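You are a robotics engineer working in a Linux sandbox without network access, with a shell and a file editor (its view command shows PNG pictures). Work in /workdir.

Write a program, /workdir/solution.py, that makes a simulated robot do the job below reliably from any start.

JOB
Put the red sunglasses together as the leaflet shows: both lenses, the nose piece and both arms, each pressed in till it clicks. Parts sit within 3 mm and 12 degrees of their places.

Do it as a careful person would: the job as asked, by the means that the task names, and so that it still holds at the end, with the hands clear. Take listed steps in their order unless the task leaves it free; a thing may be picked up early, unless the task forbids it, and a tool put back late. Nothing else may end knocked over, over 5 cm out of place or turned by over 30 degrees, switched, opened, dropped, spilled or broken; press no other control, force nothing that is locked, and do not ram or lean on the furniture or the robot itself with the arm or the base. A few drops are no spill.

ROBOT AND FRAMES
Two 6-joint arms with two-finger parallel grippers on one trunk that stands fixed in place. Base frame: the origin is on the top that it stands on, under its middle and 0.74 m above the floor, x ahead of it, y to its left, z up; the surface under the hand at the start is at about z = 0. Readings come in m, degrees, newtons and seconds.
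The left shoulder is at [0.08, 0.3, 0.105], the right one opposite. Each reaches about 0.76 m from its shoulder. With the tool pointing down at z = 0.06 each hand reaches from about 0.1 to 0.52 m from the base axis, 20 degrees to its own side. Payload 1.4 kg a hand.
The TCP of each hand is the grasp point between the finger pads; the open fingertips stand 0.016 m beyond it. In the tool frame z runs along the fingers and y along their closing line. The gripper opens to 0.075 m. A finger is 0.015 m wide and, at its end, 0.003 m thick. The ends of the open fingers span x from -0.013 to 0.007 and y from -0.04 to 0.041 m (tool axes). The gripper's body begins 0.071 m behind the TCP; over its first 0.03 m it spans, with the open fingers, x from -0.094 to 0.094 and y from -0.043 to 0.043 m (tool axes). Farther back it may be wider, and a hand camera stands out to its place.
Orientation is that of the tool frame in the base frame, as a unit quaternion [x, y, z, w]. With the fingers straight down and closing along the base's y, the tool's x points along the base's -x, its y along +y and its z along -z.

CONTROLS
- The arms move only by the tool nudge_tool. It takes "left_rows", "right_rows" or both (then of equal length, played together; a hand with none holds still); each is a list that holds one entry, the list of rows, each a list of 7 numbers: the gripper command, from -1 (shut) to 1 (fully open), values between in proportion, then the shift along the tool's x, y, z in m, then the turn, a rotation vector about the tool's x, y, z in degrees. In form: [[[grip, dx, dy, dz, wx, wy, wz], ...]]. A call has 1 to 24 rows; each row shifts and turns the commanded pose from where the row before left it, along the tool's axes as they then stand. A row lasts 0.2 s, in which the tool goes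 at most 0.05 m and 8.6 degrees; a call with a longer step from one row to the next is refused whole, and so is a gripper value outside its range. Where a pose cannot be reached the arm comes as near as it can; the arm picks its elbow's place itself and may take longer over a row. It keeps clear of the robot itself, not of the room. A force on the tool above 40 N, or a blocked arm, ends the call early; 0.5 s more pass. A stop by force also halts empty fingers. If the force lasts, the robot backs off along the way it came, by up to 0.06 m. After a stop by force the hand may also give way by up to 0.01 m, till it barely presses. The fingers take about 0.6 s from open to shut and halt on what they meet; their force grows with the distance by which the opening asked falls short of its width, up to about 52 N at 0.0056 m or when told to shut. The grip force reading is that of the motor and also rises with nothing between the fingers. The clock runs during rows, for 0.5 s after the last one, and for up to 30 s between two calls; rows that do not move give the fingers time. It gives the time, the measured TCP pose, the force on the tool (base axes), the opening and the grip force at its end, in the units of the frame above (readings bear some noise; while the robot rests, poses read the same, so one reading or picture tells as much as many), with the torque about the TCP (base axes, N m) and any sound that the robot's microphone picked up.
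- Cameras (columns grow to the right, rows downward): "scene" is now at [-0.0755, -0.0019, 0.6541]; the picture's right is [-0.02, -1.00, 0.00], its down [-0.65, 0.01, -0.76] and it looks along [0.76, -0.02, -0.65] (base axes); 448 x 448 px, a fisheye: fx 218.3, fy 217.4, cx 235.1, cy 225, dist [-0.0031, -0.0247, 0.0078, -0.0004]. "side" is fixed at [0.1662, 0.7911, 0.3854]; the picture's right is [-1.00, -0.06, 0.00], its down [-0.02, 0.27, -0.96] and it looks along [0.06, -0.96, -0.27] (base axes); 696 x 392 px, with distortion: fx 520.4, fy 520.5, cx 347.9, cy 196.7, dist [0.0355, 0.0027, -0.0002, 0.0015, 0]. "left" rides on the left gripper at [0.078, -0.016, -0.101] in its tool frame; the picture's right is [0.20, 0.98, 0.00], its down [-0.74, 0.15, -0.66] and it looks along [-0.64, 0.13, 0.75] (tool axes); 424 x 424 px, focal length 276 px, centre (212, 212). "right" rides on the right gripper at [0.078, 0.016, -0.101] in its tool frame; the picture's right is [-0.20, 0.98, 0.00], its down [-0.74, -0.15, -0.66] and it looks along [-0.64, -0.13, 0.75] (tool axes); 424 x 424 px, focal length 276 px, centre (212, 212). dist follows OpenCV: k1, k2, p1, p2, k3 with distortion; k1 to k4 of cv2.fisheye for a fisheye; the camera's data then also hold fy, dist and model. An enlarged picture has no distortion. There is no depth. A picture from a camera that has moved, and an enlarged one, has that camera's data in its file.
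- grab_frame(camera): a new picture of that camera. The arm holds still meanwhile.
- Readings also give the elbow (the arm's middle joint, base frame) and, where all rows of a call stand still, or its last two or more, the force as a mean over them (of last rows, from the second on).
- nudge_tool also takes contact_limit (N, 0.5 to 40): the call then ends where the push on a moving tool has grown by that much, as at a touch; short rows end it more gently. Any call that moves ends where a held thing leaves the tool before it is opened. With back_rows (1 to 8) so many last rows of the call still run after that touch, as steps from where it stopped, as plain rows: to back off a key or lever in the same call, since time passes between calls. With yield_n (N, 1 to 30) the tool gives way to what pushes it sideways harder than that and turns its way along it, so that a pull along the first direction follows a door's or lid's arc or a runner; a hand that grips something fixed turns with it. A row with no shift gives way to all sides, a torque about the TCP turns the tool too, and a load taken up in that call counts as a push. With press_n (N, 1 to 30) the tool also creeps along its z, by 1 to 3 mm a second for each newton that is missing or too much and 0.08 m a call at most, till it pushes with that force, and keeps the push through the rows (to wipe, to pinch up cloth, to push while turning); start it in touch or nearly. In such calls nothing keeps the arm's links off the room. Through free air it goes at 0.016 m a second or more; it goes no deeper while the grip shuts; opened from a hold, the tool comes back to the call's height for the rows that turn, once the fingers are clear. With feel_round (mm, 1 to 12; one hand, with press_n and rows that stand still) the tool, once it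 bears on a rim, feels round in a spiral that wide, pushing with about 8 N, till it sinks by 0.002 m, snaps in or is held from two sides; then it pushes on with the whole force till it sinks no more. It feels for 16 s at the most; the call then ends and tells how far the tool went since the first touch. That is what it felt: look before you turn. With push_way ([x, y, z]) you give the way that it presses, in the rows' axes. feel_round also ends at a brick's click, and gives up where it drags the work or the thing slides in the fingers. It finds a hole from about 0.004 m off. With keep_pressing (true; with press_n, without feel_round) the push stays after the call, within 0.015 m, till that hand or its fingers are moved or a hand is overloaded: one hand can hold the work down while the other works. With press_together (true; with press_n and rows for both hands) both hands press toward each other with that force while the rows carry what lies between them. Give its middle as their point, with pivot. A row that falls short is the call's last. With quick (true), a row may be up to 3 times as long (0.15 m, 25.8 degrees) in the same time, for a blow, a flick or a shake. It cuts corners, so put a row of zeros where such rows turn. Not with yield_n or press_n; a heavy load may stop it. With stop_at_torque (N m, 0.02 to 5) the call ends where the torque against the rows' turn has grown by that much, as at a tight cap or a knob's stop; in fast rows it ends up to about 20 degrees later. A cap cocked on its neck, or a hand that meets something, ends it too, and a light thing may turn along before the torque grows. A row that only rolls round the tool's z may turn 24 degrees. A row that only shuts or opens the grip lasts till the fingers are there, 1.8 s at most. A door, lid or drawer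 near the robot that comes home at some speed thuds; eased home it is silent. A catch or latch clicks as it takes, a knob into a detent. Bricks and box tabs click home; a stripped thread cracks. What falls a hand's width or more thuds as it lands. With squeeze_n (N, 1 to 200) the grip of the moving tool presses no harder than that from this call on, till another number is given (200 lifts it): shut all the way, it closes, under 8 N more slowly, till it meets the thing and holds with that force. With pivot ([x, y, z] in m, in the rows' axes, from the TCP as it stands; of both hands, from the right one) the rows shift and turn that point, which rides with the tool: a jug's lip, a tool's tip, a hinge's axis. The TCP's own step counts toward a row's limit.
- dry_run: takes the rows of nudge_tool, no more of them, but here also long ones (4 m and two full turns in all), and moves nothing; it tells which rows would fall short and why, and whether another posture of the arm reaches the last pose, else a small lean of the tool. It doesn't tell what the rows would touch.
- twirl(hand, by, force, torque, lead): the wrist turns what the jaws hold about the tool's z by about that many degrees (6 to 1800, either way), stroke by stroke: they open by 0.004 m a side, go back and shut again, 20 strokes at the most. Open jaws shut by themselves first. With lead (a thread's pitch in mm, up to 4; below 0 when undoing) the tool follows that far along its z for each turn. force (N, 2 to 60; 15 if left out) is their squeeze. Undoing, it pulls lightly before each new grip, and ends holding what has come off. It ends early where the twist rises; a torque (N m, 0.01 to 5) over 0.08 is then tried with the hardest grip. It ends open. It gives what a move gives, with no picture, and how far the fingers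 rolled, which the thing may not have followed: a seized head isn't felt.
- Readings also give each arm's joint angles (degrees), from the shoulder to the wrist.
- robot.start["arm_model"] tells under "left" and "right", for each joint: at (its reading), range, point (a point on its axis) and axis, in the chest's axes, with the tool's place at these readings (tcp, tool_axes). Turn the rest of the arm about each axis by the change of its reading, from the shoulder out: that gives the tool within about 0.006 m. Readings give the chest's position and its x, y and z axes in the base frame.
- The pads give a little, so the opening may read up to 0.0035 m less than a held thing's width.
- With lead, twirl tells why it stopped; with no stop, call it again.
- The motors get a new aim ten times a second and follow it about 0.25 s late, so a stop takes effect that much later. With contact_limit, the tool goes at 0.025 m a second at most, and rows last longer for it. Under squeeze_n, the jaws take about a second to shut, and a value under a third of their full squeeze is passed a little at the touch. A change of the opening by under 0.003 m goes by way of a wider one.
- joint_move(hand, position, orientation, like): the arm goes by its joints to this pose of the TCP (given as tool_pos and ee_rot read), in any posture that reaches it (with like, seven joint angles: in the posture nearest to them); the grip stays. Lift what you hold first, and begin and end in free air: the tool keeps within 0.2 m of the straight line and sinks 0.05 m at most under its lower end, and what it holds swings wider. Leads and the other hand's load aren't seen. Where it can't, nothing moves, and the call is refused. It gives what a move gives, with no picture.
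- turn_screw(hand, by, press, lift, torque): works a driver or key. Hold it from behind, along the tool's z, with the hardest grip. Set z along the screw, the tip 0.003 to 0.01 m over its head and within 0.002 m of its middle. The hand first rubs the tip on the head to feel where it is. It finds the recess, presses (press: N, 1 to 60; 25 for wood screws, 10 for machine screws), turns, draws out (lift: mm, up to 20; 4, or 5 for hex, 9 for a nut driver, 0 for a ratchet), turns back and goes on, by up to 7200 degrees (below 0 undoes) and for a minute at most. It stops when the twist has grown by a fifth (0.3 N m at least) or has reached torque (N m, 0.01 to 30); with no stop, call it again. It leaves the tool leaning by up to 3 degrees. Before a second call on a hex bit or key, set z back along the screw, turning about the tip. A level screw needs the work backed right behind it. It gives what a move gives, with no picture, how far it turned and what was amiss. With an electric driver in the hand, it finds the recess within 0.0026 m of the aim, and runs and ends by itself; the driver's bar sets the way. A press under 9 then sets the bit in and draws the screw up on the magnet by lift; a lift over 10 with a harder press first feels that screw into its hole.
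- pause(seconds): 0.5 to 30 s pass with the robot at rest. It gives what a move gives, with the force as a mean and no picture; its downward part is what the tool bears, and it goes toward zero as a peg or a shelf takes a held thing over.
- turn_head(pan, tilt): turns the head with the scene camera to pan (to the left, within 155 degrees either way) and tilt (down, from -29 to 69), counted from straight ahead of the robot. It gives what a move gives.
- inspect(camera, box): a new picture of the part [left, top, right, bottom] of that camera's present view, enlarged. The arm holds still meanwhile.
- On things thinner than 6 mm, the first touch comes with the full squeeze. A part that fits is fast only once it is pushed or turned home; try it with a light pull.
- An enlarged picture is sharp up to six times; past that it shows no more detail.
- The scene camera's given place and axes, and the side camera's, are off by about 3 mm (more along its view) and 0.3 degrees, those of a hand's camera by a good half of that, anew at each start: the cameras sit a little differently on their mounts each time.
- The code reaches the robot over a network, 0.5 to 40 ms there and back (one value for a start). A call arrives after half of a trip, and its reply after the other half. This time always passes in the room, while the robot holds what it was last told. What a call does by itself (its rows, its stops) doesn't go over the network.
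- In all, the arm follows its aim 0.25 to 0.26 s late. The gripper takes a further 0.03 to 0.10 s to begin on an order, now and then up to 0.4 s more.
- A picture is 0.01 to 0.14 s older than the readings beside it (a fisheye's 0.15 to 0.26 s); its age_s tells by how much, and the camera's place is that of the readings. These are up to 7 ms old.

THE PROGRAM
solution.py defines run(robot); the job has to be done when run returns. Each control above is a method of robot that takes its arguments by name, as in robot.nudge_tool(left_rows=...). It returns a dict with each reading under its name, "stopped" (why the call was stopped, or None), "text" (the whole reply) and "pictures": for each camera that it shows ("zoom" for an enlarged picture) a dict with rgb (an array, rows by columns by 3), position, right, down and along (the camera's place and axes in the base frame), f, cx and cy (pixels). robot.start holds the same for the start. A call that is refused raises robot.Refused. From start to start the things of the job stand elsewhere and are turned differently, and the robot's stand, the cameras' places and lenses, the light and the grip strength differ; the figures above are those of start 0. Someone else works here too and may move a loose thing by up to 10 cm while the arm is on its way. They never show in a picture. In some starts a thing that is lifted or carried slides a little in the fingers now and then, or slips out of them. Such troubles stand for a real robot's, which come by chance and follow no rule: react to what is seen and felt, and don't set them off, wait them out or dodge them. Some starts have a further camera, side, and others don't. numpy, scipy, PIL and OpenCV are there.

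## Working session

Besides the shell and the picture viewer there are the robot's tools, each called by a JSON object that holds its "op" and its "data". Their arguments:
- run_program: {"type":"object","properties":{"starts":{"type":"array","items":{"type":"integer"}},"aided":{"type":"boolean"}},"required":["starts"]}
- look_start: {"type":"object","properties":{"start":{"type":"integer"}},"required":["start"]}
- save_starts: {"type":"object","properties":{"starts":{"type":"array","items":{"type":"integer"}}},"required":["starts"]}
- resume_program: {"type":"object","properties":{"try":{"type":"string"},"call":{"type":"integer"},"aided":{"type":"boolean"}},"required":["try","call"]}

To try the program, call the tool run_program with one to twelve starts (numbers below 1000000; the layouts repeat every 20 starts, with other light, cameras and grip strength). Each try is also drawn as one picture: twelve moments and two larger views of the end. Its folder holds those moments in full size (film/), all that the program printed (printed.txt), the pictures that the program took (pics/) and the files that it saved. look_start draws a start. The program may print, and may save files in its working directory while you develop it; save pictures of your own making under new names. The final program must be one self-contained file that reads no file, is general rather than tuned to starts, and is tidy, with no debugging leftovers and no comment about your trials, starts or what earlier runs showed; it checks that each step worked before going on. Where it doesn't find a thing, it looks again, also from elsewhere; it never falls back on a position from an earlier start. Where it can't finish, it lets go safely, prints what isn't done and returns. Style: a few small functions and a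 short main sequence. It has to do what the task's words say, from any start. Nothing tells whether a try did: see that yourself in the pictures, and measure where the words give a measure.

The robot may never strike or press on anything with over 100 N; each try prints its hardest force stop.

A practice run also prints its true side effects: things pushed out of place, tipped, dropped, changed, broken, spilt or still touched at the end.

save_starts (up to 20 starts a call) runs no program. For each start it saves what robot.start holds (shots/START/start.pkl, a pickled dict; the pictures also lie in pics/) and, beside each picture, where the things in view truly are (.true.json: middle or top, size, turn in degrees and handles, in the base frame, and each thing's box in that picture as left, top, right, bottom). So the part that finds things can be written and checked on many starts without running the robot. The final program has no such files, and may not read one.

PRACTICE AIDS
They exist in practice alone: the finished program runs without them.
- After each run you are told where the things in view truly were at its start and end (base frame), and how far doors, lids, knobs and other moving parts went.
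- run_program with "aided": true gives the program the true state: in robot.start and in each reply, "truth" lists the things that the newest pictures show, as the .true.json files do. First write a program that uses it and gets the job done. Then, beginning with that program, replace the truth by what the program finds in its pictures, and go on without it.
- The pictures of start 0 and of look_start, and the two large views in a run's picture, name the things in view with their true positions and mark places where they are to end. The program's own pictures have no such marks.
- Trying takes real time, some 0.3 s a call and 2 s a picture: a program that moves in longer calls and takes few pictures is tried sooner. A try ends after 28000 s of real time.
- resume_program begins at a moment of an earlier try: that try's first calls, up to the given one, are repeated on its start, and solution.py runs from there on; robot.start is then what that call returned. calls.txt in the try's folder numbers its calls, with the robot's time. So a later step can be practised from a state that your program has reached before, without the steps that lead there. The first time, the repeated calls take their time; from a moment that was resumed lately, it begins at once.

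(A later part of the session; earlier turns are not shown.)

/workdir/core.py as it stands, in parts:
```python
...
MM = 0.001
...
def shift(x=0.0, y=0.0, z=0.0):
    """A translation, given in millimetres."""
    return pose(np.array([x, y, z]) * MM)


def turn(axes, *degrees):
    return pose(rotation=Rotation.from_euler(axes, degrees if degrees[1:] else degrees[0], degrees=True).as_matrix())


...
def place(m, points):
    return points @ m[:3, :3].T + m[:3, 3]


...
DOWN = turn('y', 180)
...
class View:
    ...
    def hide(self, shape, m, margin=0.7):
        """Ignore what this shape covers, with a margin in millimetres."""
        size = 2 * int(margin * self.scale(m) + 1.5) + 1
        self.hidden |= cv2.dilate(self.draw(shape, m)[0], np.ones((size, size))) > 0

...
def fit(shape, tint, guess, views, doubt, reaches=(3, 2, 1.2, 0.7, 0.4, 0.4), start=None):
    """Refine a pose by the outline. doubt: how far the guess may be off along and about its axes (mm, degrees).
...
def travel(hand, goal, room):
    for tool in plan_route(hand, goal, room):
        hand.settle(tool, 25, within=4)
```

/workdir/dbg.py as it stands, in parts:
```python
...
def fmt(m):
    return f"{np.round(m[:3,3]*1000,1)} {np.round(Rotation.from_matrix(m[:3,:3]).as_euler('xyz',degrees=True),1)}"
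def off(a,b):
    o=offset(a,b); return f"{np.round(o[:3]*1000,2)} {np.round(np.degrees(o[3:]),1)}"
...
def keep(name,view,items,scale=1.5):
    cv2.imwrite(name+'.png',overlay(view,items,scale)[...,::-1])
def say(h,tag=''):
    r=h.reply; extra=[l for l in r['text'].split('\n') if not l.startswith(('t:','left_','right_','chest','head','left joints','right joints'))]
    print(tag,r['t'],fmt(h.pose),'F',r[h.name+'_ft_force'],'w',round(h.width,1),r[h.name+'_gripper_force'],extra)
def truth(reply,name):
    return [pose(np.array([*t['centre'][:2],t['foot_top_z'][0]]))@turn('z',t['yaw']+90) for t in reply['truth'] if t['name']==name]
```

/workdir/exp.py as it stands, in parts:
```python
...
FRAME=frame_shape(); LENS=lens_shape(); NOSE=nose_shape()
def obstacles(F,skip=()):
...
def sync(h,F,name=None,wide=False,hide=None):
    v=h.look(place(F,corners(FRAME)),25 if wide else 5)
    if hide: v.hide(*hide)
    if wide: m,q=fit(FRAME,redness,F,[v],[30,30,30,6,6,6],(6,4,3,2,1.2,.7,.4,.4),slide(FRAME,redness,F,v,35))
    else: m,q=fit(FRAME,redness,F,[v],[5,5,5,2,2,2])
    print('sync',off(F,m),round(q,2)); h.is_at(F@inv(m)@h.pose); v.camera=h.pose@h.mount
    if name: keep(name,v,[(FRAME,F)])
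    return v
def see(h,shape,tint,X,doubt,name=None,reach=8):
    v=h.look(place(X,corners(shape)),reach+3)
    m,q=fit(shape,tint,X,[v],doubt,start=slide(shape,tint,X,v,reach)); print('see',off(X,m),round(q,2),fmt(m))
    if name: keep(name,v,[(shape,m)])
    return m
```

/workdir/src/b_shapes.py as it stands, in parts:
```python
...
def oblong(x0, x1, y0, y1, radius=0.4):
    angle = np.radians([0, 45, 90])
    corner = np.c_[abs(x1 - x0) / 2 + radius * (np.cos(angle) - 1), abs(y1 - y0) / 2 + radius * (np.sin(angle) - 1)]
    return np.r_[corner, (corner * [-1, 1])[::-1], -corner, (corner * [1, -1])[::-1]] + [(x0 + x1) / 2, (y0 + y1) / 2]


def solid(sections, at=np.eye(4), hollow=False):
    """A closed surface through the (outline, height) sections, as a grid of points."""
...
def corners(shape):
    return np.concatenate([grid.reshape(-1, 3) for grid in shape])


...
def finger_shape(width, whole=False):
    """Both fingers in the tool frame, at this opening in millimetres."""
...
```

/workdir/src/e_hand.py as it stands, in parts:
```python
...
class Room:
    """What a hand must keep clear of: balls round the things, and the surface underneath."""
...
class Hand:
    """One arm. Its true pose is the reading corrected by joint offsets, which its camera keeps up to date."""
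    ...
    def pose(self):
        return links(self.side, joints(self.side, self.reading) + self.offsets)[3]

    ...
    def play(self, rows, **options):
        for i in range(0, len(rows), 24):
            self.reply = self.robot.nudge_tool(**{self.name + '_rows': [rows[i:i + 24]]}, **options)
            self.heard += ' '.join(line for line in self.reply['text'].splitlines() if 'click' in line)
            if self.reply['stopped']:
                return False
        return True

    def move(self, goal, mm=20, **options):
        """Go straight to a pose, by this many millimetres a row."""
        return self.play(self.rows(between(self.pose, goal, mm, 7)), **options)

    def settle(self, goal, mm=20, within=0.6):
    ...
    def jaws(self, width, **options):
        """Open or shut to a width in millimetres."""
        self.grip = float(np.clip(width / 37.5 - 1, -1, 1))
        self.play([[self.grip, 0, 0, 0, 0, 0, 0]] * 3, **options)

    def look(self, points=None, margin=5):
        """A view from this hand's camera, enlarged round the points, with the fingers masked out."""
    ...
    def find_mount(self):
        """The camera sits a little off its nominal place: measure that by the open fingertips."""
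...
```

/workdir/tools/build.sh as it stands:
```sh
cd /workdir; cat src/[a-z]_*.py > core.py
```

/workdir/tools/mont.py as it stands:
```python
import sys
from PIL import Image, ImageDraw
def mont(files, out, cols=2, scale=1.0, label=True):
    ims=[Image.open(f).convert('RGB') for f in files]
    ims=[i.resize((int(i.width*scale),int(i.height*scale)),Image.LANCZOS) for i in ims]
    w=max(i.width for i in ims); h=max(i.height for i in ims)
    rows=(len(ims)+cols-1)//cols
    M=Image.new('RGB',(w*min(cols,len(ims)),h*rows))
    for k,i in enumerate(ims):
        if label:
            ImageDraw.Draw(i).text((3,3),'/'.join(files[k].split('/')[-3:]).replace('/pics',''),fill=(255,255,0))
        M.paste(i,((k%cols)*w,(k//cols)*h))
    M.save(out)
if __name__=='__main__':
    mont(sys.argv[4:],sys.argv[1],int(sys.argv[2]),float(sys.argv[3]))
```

```bash
cd /workdir; P=runs/008_start0; python3 tools/mont.py view/a.png 4 0.7 $P/{b,d,e,f2,g,h,i,j}.png
```

```text
(no output)
```

View /workdir/view/a.png

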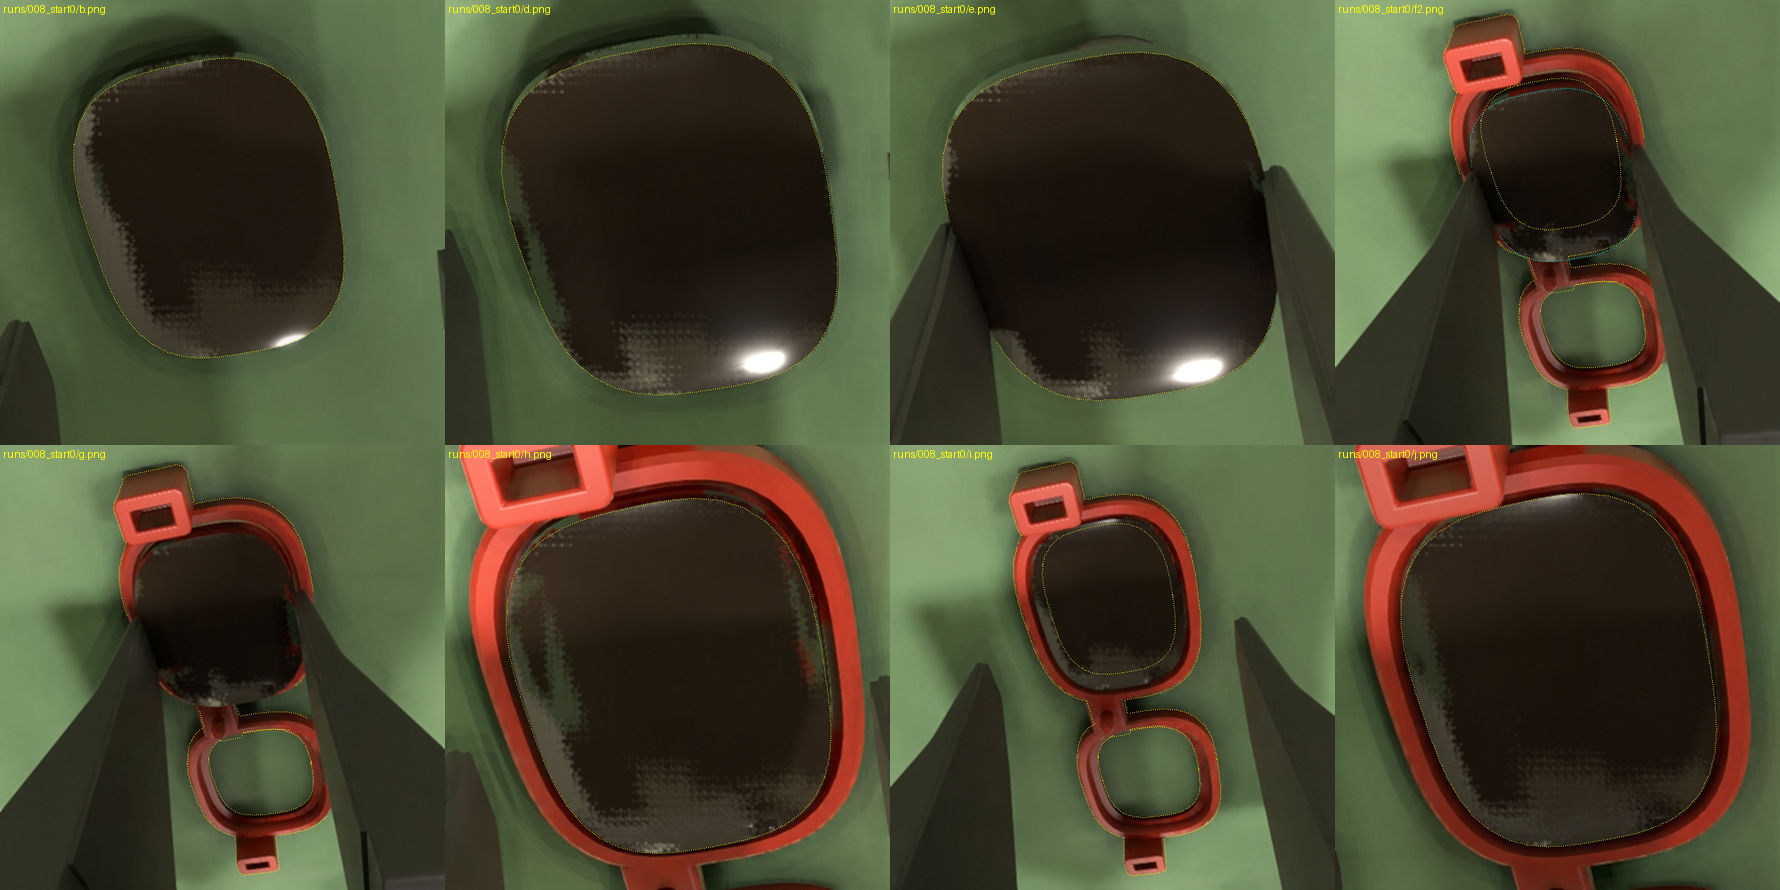

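```bash
cd /workdir
sed -i "s/if 'click' in line/if line.startswith('heard')/" src/e_hand.py
cat >> src/b_shapes.py <<'EOF'


def temple_shape(whole=False):
    """An arm standing on its tenon, the tip bent toward -x; without its black end unless whole."""
    sections = [(0, 4, 2, 0), (0, 4, 2, 10), (0, 7, 3, 10.1), (0, 5.5, 2.5, 44), (0, 4.25, 2.3, 85)]
    sections += [(-3.5, 4, 2.3, 107), (-17.7, 3.5, 2.3, 136)] * whole
    return [solid([(oblong(x - a, x + a, -b, b), z) for x, a, b, z in sections])]
EOF
sh tools/build.sh
cat > solution.py <<'EOF'
import sys; sys.path.insert(0,'/workdir')
from exp import *
ARM=temple_shape()
def run(robot):
    F=truth(robot.start,'sunglasses frame')[0]; s=-1
    h=Hand(robot,'right'); h.find_mount(); o=Hand(robot,'left'); o.find_mount()
    travel(o,F@shift(-30,200,90)@turn('x',-20)@turn('z',-90)@DOWN,Room(1,75,obstacles(F),floor)); sync(o,F,'o',True)
    travel(h,F@shift(0,0,70)@DOWN,Room(s,75,obstacles(F),floor)); say(h)
    sync(h,F,'a',True); print(h.offsets,o.offsets)
    N=shift(329,-11,8)@turn('z',55)@shift(7.6); G=shift(z=20)@DOWN
    travel(h,shift(z=25)@N@G,Room(s,75,obstacles(F),floor)); h.jaws(32)
    N=see(h,NOSE,greyness,N,[8,8,8,1,1,10],'b')
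    h.settle(shift(z=12)@N@G); N=see(h,NOSE,greyness,N,[8,8,8,1,1,10],'c',3)
    h.settle(N@G,5); 
    h.jaws(0,squeeze_n=30); say(h,'shut'); held=inv(h.pose)@N;  print('in hand',fmt(held))
    h.settle(shift(z=20)@h.pose,8); say(h,'lift')
    held=inv(h.pose)@see(h,NOSE,greyness,h.pose@held,[2,2,2,2,3,5],'e',2); print('in hand',fmt(held))
    goal=F@shift(8,0,5.85)
    travel(h,shift(z=22)@goal@inv(held),Room(s,16,obstacles(F),floor))
    for k,up in enumerate((9,8,8)):
        sync(h,F,f's{k}',False,(NOSE,h.pose@held))
        if k<2:
            sync(o,F,f't{k}',False,(finger_shape(h.width,True),h.pose))
            X=h.pose@held; v=h.look(place(X,corners(NOSE))); w=o.look(place(X,corners(NOSE)),12); w.hide(finger_shape(h.width,True),h.pose)
            m,q=fit(NOSE,greyness,X,[v],[3,3,3,3,3,3]); print('one',off(X,m),q)
            m,q=fit(NOSE,greyness,X,[v,w],[3,3,3,3,3,3]); print('two',off(X,m),q); held=inv(h.pose)@m; keep(f'v{k}',v,[(NOSE,m)]); keep(f'w{k}',w,[(NOSE,m),(FRAME,F)])
        print('err',off(goal,h.pose@held))
        h.settle(shift(z=up)@goal@inv(held),8,0.3)
    h.move(shift(z=3)@goal@inv(held),1); say(h,'down');  print('err',off(goal,h.pose@held))
    for n in (5,10):
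        h.play([[h.grip,0,0,0,0,0,0]]*6,press_n=n); say(h,f'press {n}'); print('err',off(goal,h.pose@held))
    h.jaws(26); h.settle(shift(z=25)@h.pose,5); h.jaws(75)
    sync(h,F,'i'); m=see(h,NOSE,greyness,goal,[2,2,3,4,4,4],'j',3)
    A=F@shift(79.5,-140,4); G=shift(z=84)@DOWN
    travel(h,shift(z=25)@A@G,Room(s,75,obstacles(F),floor))
    A=see(h,ARM,redness,A,[6,6,3,2,2,2],'k')
    h.settle(A@G,8); h.jaws(25); A=see(h,ARM,redness,A,[6,6,3,2,2,2],'l',3); h.settle(A@G,8)
    h.jaws(0,squeeze_n=40); say(h,'shut'); held=inv(h.pose)@A
    h.move(shift(z=36)@h.pose,4); say(h,'lift')
    h.settle(F@shift(45,-80,36)@inv(held),8)
    sync(h,F,'m',True); sync(o,F)
    X=h.pose@held; log=[F,X,h.pose]
    for a,P in ((h,[0,0,60]),(h,[0,0,8]),(o,[0,0,60]),(o,[0,0,8])):
        v=a.look(place(X,np.array([P])*MM),10 if P[2]<20 else 70); log.append((v.picture,v.camera)); keep(f'n{len(log)}',v,[(ARM,X)])
    pickle.dump(log,open('log.pkl','wb'))
EOF
```

```text
(no output)
```

{"op": "run_program", "data": {"starts": [15], "aided": true}}

```text
start 15: the program ran to its end; ended at 67 s after 79 calls; force stops 0; side effects: shades arm1 is still touched; picture: runs/009_start15/film.png
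truly, at the start (base frame, m): dark lens middle [0.244, 0.17, 0.024], turned -90.0 degrees; sunglasses arm middle [0.347, 0.162, 0.08], turned -90.0 degrees; dark lens middle [0.244, -0.13, 0.024], turned -90.0 degrees; sunglasses arm middle [0.347, -0.118, 0.08], turned -90.0 degrees; nose piece middle [0.329, -0.011, 0.015], turned -35.0 degrees; green work board middle [0.334, 0.02, 0.019], turned -90.0 degrees; sunglasses frame middle [0.274, 0.02, 0.016], turned -90.0 degrees; leaflet middle [0.626, 0.05, 0.133], turned -92.0 degrees
truly, at the end (base frame, m): dark lens middle [0.244, 0.17, 0.024], turned -90.0 degrees; sunglasses arm middle [0.347, 0.162, 0.08], turned -90.0 degrees; dark lens middle [0.244, -0.13, 0.024], turned -90.0 degrees; sunglasses arm middle [0.305, -0.057, 0.111], turned -89.0 degrees; nose piece middle [0.271, 0.021, 0.025], turned -90.0 degrees; sunglasses frame middle [0.274, 0.02, 0.016], turned -90.0 degrees; green work board middle [0.334, 0.02, 0.019], turned -90.0 degrees; leaflet middle [0.626, 0.05, 0.133], turned -92.0 degrees
sync [ 0.54 -8.99  9.43] [-2.4 -0.7  0.4] 0.88
 9.6 [273.9  20.   76.9] [-179.5    0.1  179.8] F [4.0, 5.4, 1.5] w 75.3 0.0 []
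sync [-5.74 16.68  6.42] [ 3.3 -0.4 -1.4] 0.99
[-1.02  1.74 -1.26  2.29 -1.82  2.37] [-0.03  1.55 -1.13  1.24  1.98 -0.63]
see [ 0.14 -3.16 -5.9 ] [-0.2  0.2  0. ] 0.69 [336.   -6.5   2.1] [-0.2  0.2 55. ]
see [-1.47  0.47  1.51] [-1.1  0.3  0. ] 0.77 [334.8  -7.4   3.6] [-1.3  0.5 55. ]
shut 21.6 [334.5  -7.8  23.4] [-178.5   -0.8 -125.3] F [-3.8, -3.6, -0.8] w 12.9 29.9 []
in hand [-0.8  0.5 19.8] [-179.8    0.3  179.7]
lift 23.5 [334.6  -7.9  43.4] [-178.5   -0.9 -125.3] F [-1.2, 0.7, -1.4] w 12.9 29.4 []
see [ 0.82 -0.69  0.21] [-0.8 -0.9  0. ] 0.8 [335.9  -7.2  23.8] [-2.1 -0.3 55.1]
in hand [-1.6 -0.2 19.6] [179.3   1.2 179.7]
sync [ 1.02  0.63 -1.5 ] [ 0.2 -0.2 -0.2] 1.0
sync [1.66 1.07 1.14] [0.1 0.  0.1] 0.83
one [ 0.09 -0.47 -1.84] [-0.3  3.1 -0.9] 0.819620253164557
two [-0.26  0.01  0.06] [-0.  1. -0.] 0.7066974595842956
err [-1.47 -0.38 26.42] [0.  1.4 0.1]
sync [ 0.02 -0.76  0.44] [0.  0.1 0. ] 0.99
sync [0.05 0.27 0.08] [0.  0.2 0.1] 0.81
one [ 0.38 -0.3  -1.72] [-0.1  1.9 -0.4] 0.7802547770700637
two [ 0.44 -0.19 -0.91] [-0.  -0.2 -0.2] 0.5866050808314087
err [1.05 0.28 8.61] [-0.1 -0.1 -0.4]
sync [-0.68  0.4   0.71] [ 0.1 -0.1  0.1] 1.0
err [ 0.04 -0.95  7.55] [-0.1  0.1  0.1]
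down 37.6 [280.   20.7  39.6] [179.2  -0.2 179.8] F [-1.6, -2.5, -0.6] w 12.9 29.7 []
err [-0.23  0.62  5.37] [ 0.1 -0.1 -0.2]
press 5 39.3 [279.7  21.7  36.4] [179.1  -0.1 179.9] F [0.9, -1.0, 5.6] w 12.9 29.4 []
err [-0.47  1.65  2.12] [ 0.2 -0.2 -0.1]
press 10 41.0 [279.5  21.6  35.7] [179.   -0.2 179.9] F [1.1, -0.6, 9.4] w 12.9 29.0 []
err [-0.71  1.6   1.4 ] [ 0.3 -0.1 -0.1]
sync [ 0.18  0.38 -0.32] [ 0.  -0.1 -0. ] 0.93
see [ 0.25  0.6  -1.16] [-2.  -4.4 -0.7] 0.57 [282.3  20.6  12.7] [-1.9 -4.4 -0.6]
see [ 6.67 -8.61  0.42] [-1.3  0.8 -0.1] 0.52 [ 360.2 -128.6   12.4] [-1.3  0.8 -0.1]
see [-0.6  -1.3  -0.37] [-1.1 -0.4 -1.4] 0.35 [ 359.6 -129.9   12.1] [-2.4  0.4 -1.5]
shut 61.0 [ 361.3 -126.5   97. ] [-177.8   -0.1  178.3] F [-0.5, 0.4, -0.3] w 4.6 50.1 []
lift 63.5 [ 361.2 -125.8  133.4] [-177.9    0.1  178.4] F [-4.4, -2.8, -1.5] w 4.6 50.4 []
sync [ 1.6  -4.12 -0.88] [-0.1 -0.8  0.3] 0.89
sync [ 0.47 -0.33 -0.55] [-0.1 -0.1  0. ] 0.75
```

```bash
cd /workdir; P=runs/009_start15; python3 tools/mont.py view/a.png 4 0.7 $P/{c,v0,w0,w1,t1,j,k,l,n4,n5,n6,n7}.png
```

```text
(no output)
```

View /workdir/view/a.png

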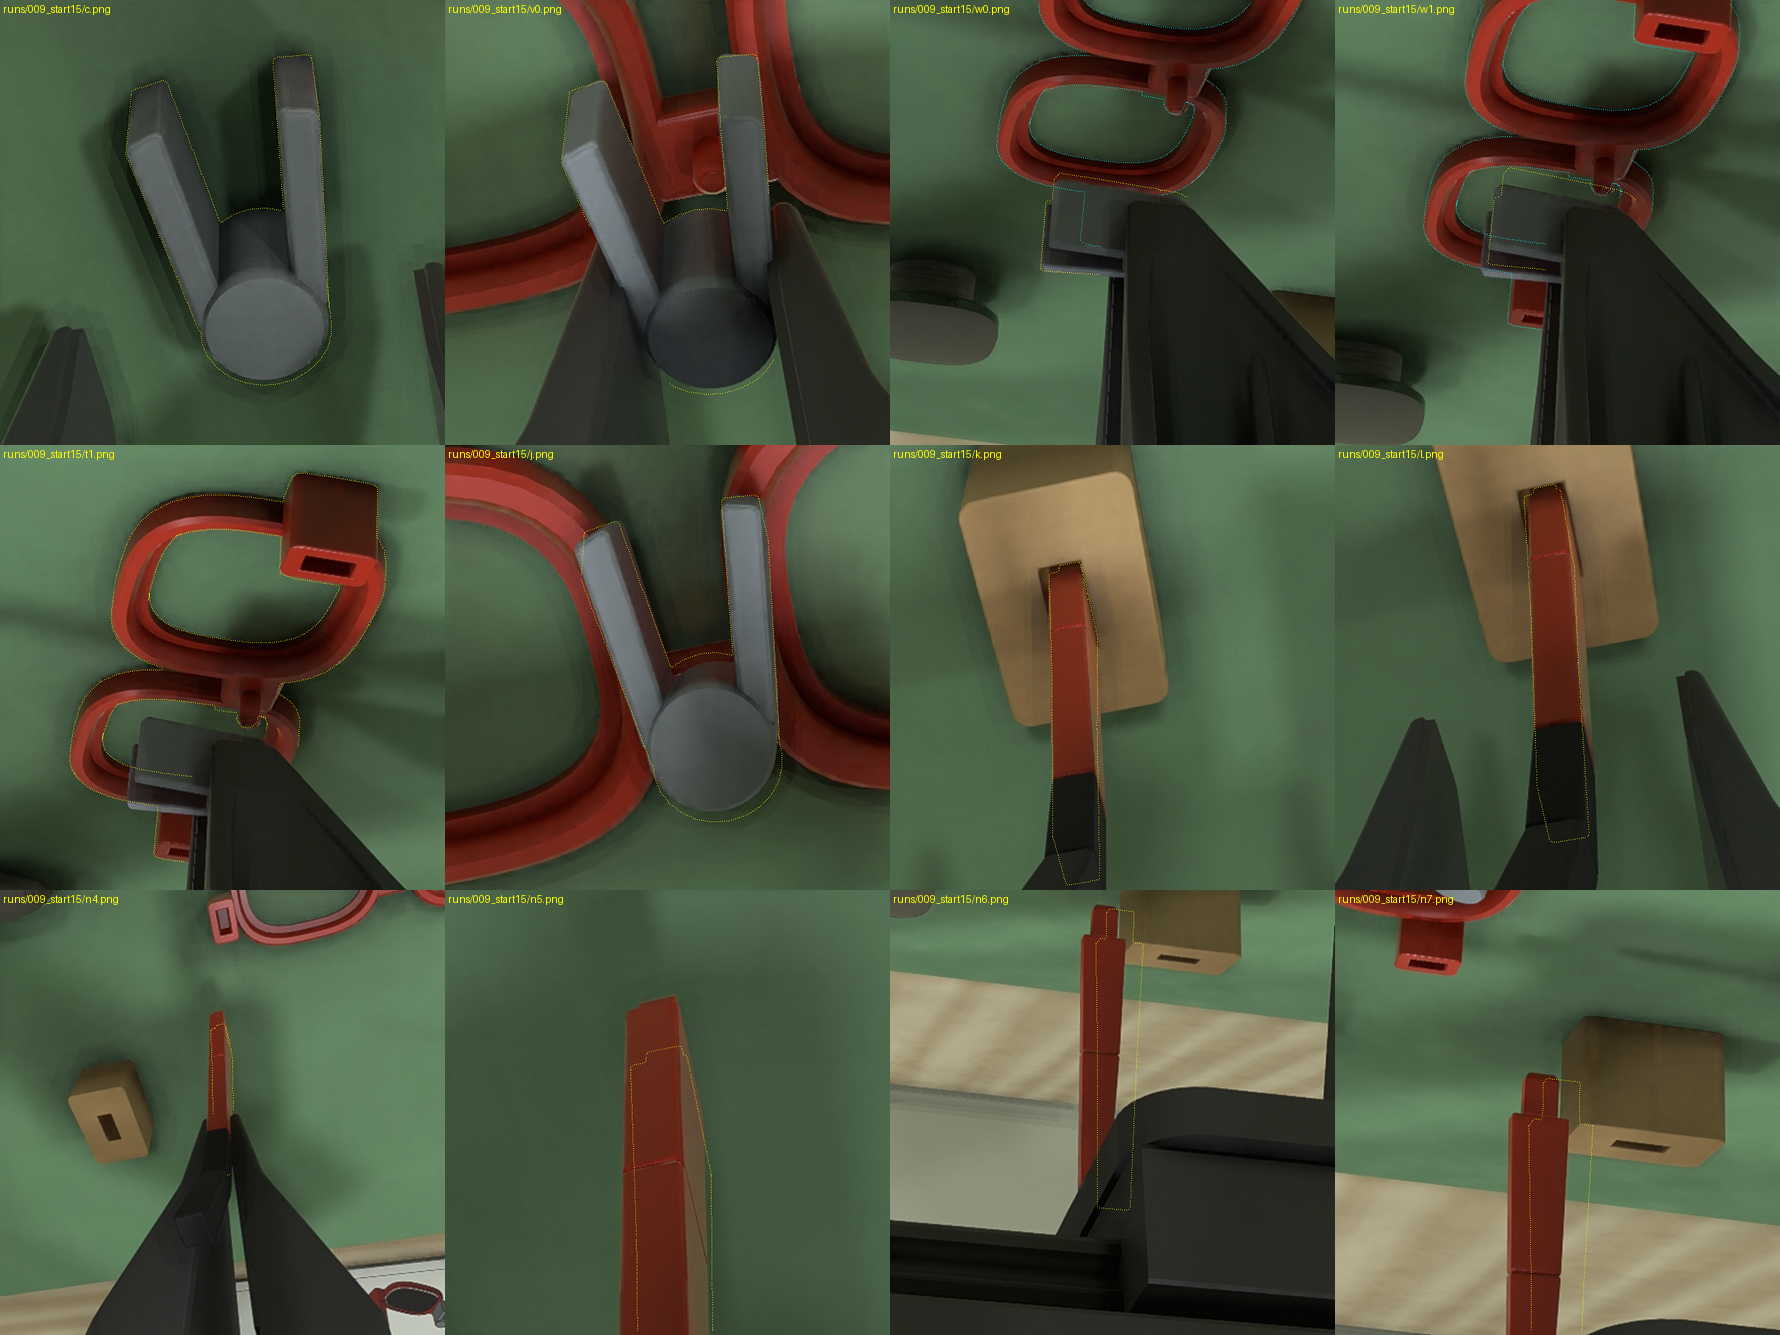

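```bash
cd /workdir && ls -la . src tools runs && wc -l src/*.py *.py
```

```text
.:
total 96
drwxr-xr-x 10 agent agent  4096 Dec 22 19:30 .
drwxr-xr-x 22 root  root   4096 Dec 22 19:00 ..
drwxr-xr-x  2 agent agent  4096 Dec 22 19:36 __pycache__
-rw-r--r--  1 agent agent 24088 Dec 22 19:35 core.py
-rw-r--r--  1 agent agent  1268 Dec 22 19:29 dbg.py
-rw-r--r--  1 agent agent  1916 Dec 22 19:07 dev.py
-rw-r--r--  1 agent agent  1318 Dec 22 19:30 exp.py
-rw-r--r--  1 agent agent   556 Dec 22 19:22 models.py
drwxr-xr-x  2 agent agent  4096 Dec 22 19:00 pics
drwxr-xr-x 10 agent agent  4096 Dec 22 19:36 runs
drwxr-xr-x 22 agent agent  4096 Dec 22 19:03 shots
-rw-r--r--  1 agent agent  2814 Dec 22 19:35 solution.py
drwxr-xr-x  2 agent agent  4096 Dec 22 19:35 src
drwxr-xr-x  3 agent agent  4096 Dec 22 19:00 start0
drwxr-xr-x  2 agent agent  4096 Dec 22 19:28 tools
drwxr-xr-x  2 agent agent  4096 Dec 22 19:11 view
-rw-r--r--  1 agent agent  5781 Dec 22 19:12 vis.py

runs:
total 40
drwxr-xr-x 10 agent agent 4096 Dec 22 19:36 .
drwxr-xr-x 10 agent agent 4096 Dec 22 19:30 ..
drwxr-xr-x  4 agent agent 4096 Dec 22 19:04 002_start0
drwxr-xr-x  4 agent agent 4096 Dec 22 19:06 003_start0
drwxr-xr-x  4 agent agent 4096 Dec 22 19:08 004_start0
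drwxr-xr-x  4 agent agent 4096 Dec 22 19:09 005_start0
drwxr-xr-x  4 agent agent 4096 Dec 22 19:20 006_start0
drwxr-xr-x  4 agent agent 4096 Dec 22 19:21 007_start0
drwxr-xr-x  4 agent agent 4096 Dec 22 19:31 008_start0
drwxr-xr-x  4 agent agent 4096 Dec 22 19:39 009_start15

src:
total 40
drwxr-xr-x  2 agent agent 4096 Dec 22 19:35 .
drwxr-xr-x 10 agent agent 4096 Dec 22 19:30 ..
-rw-r--r--  1 agent agent 1976 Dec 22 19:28 a_head.py
-rw-r--r--  1 agent agent 3185 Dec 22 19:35 b_shapes.py
-rw-r--r--  1 agent agent 7741 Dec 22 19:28 c_sight.py
-rw-r--r--  1 agent agent 1535 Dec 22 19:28 d_kin.py
-rw-r--r--  1 agent agent 7300 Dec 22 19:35 e_hand.py
-rw-r--r--  1 agent agent 2351 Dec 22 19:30 f_route.py

tools:
total 32
drwxr-xr-x  2 agent agent 4096 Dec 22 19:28 .
drwxr-xr-x 10 agent agent 4096 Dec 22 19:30 ..
-rw-r--r--  1 agent agent   42 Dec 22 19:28 build.sh
-rw-r--r--  1 agent agent 3031 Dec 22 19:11 fitframe.py
-rw-r--r--  1 agent agent 1794 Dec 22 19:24 fitshape.py
-rw-r--r--  1 agent agent  706 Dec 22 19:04 mont.py
-rw-r--r--  1 agent agent  581 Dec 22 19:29 t.py
-rw-r--r--  1 agent agent  645 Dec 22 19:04 truths.py
   73 src/a_head.py
   66 src/b_shapes.py
  149 src/c_sight.py
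   28 src/d_kin.py
  156 src/e_hand.py
   51 src/f_route.py
  523 core.py
   21 dbg.py
   33 dev.py
   25 exp.py
   10 models.py
   45 solution.py
  104 vis.py
 1284 total
```

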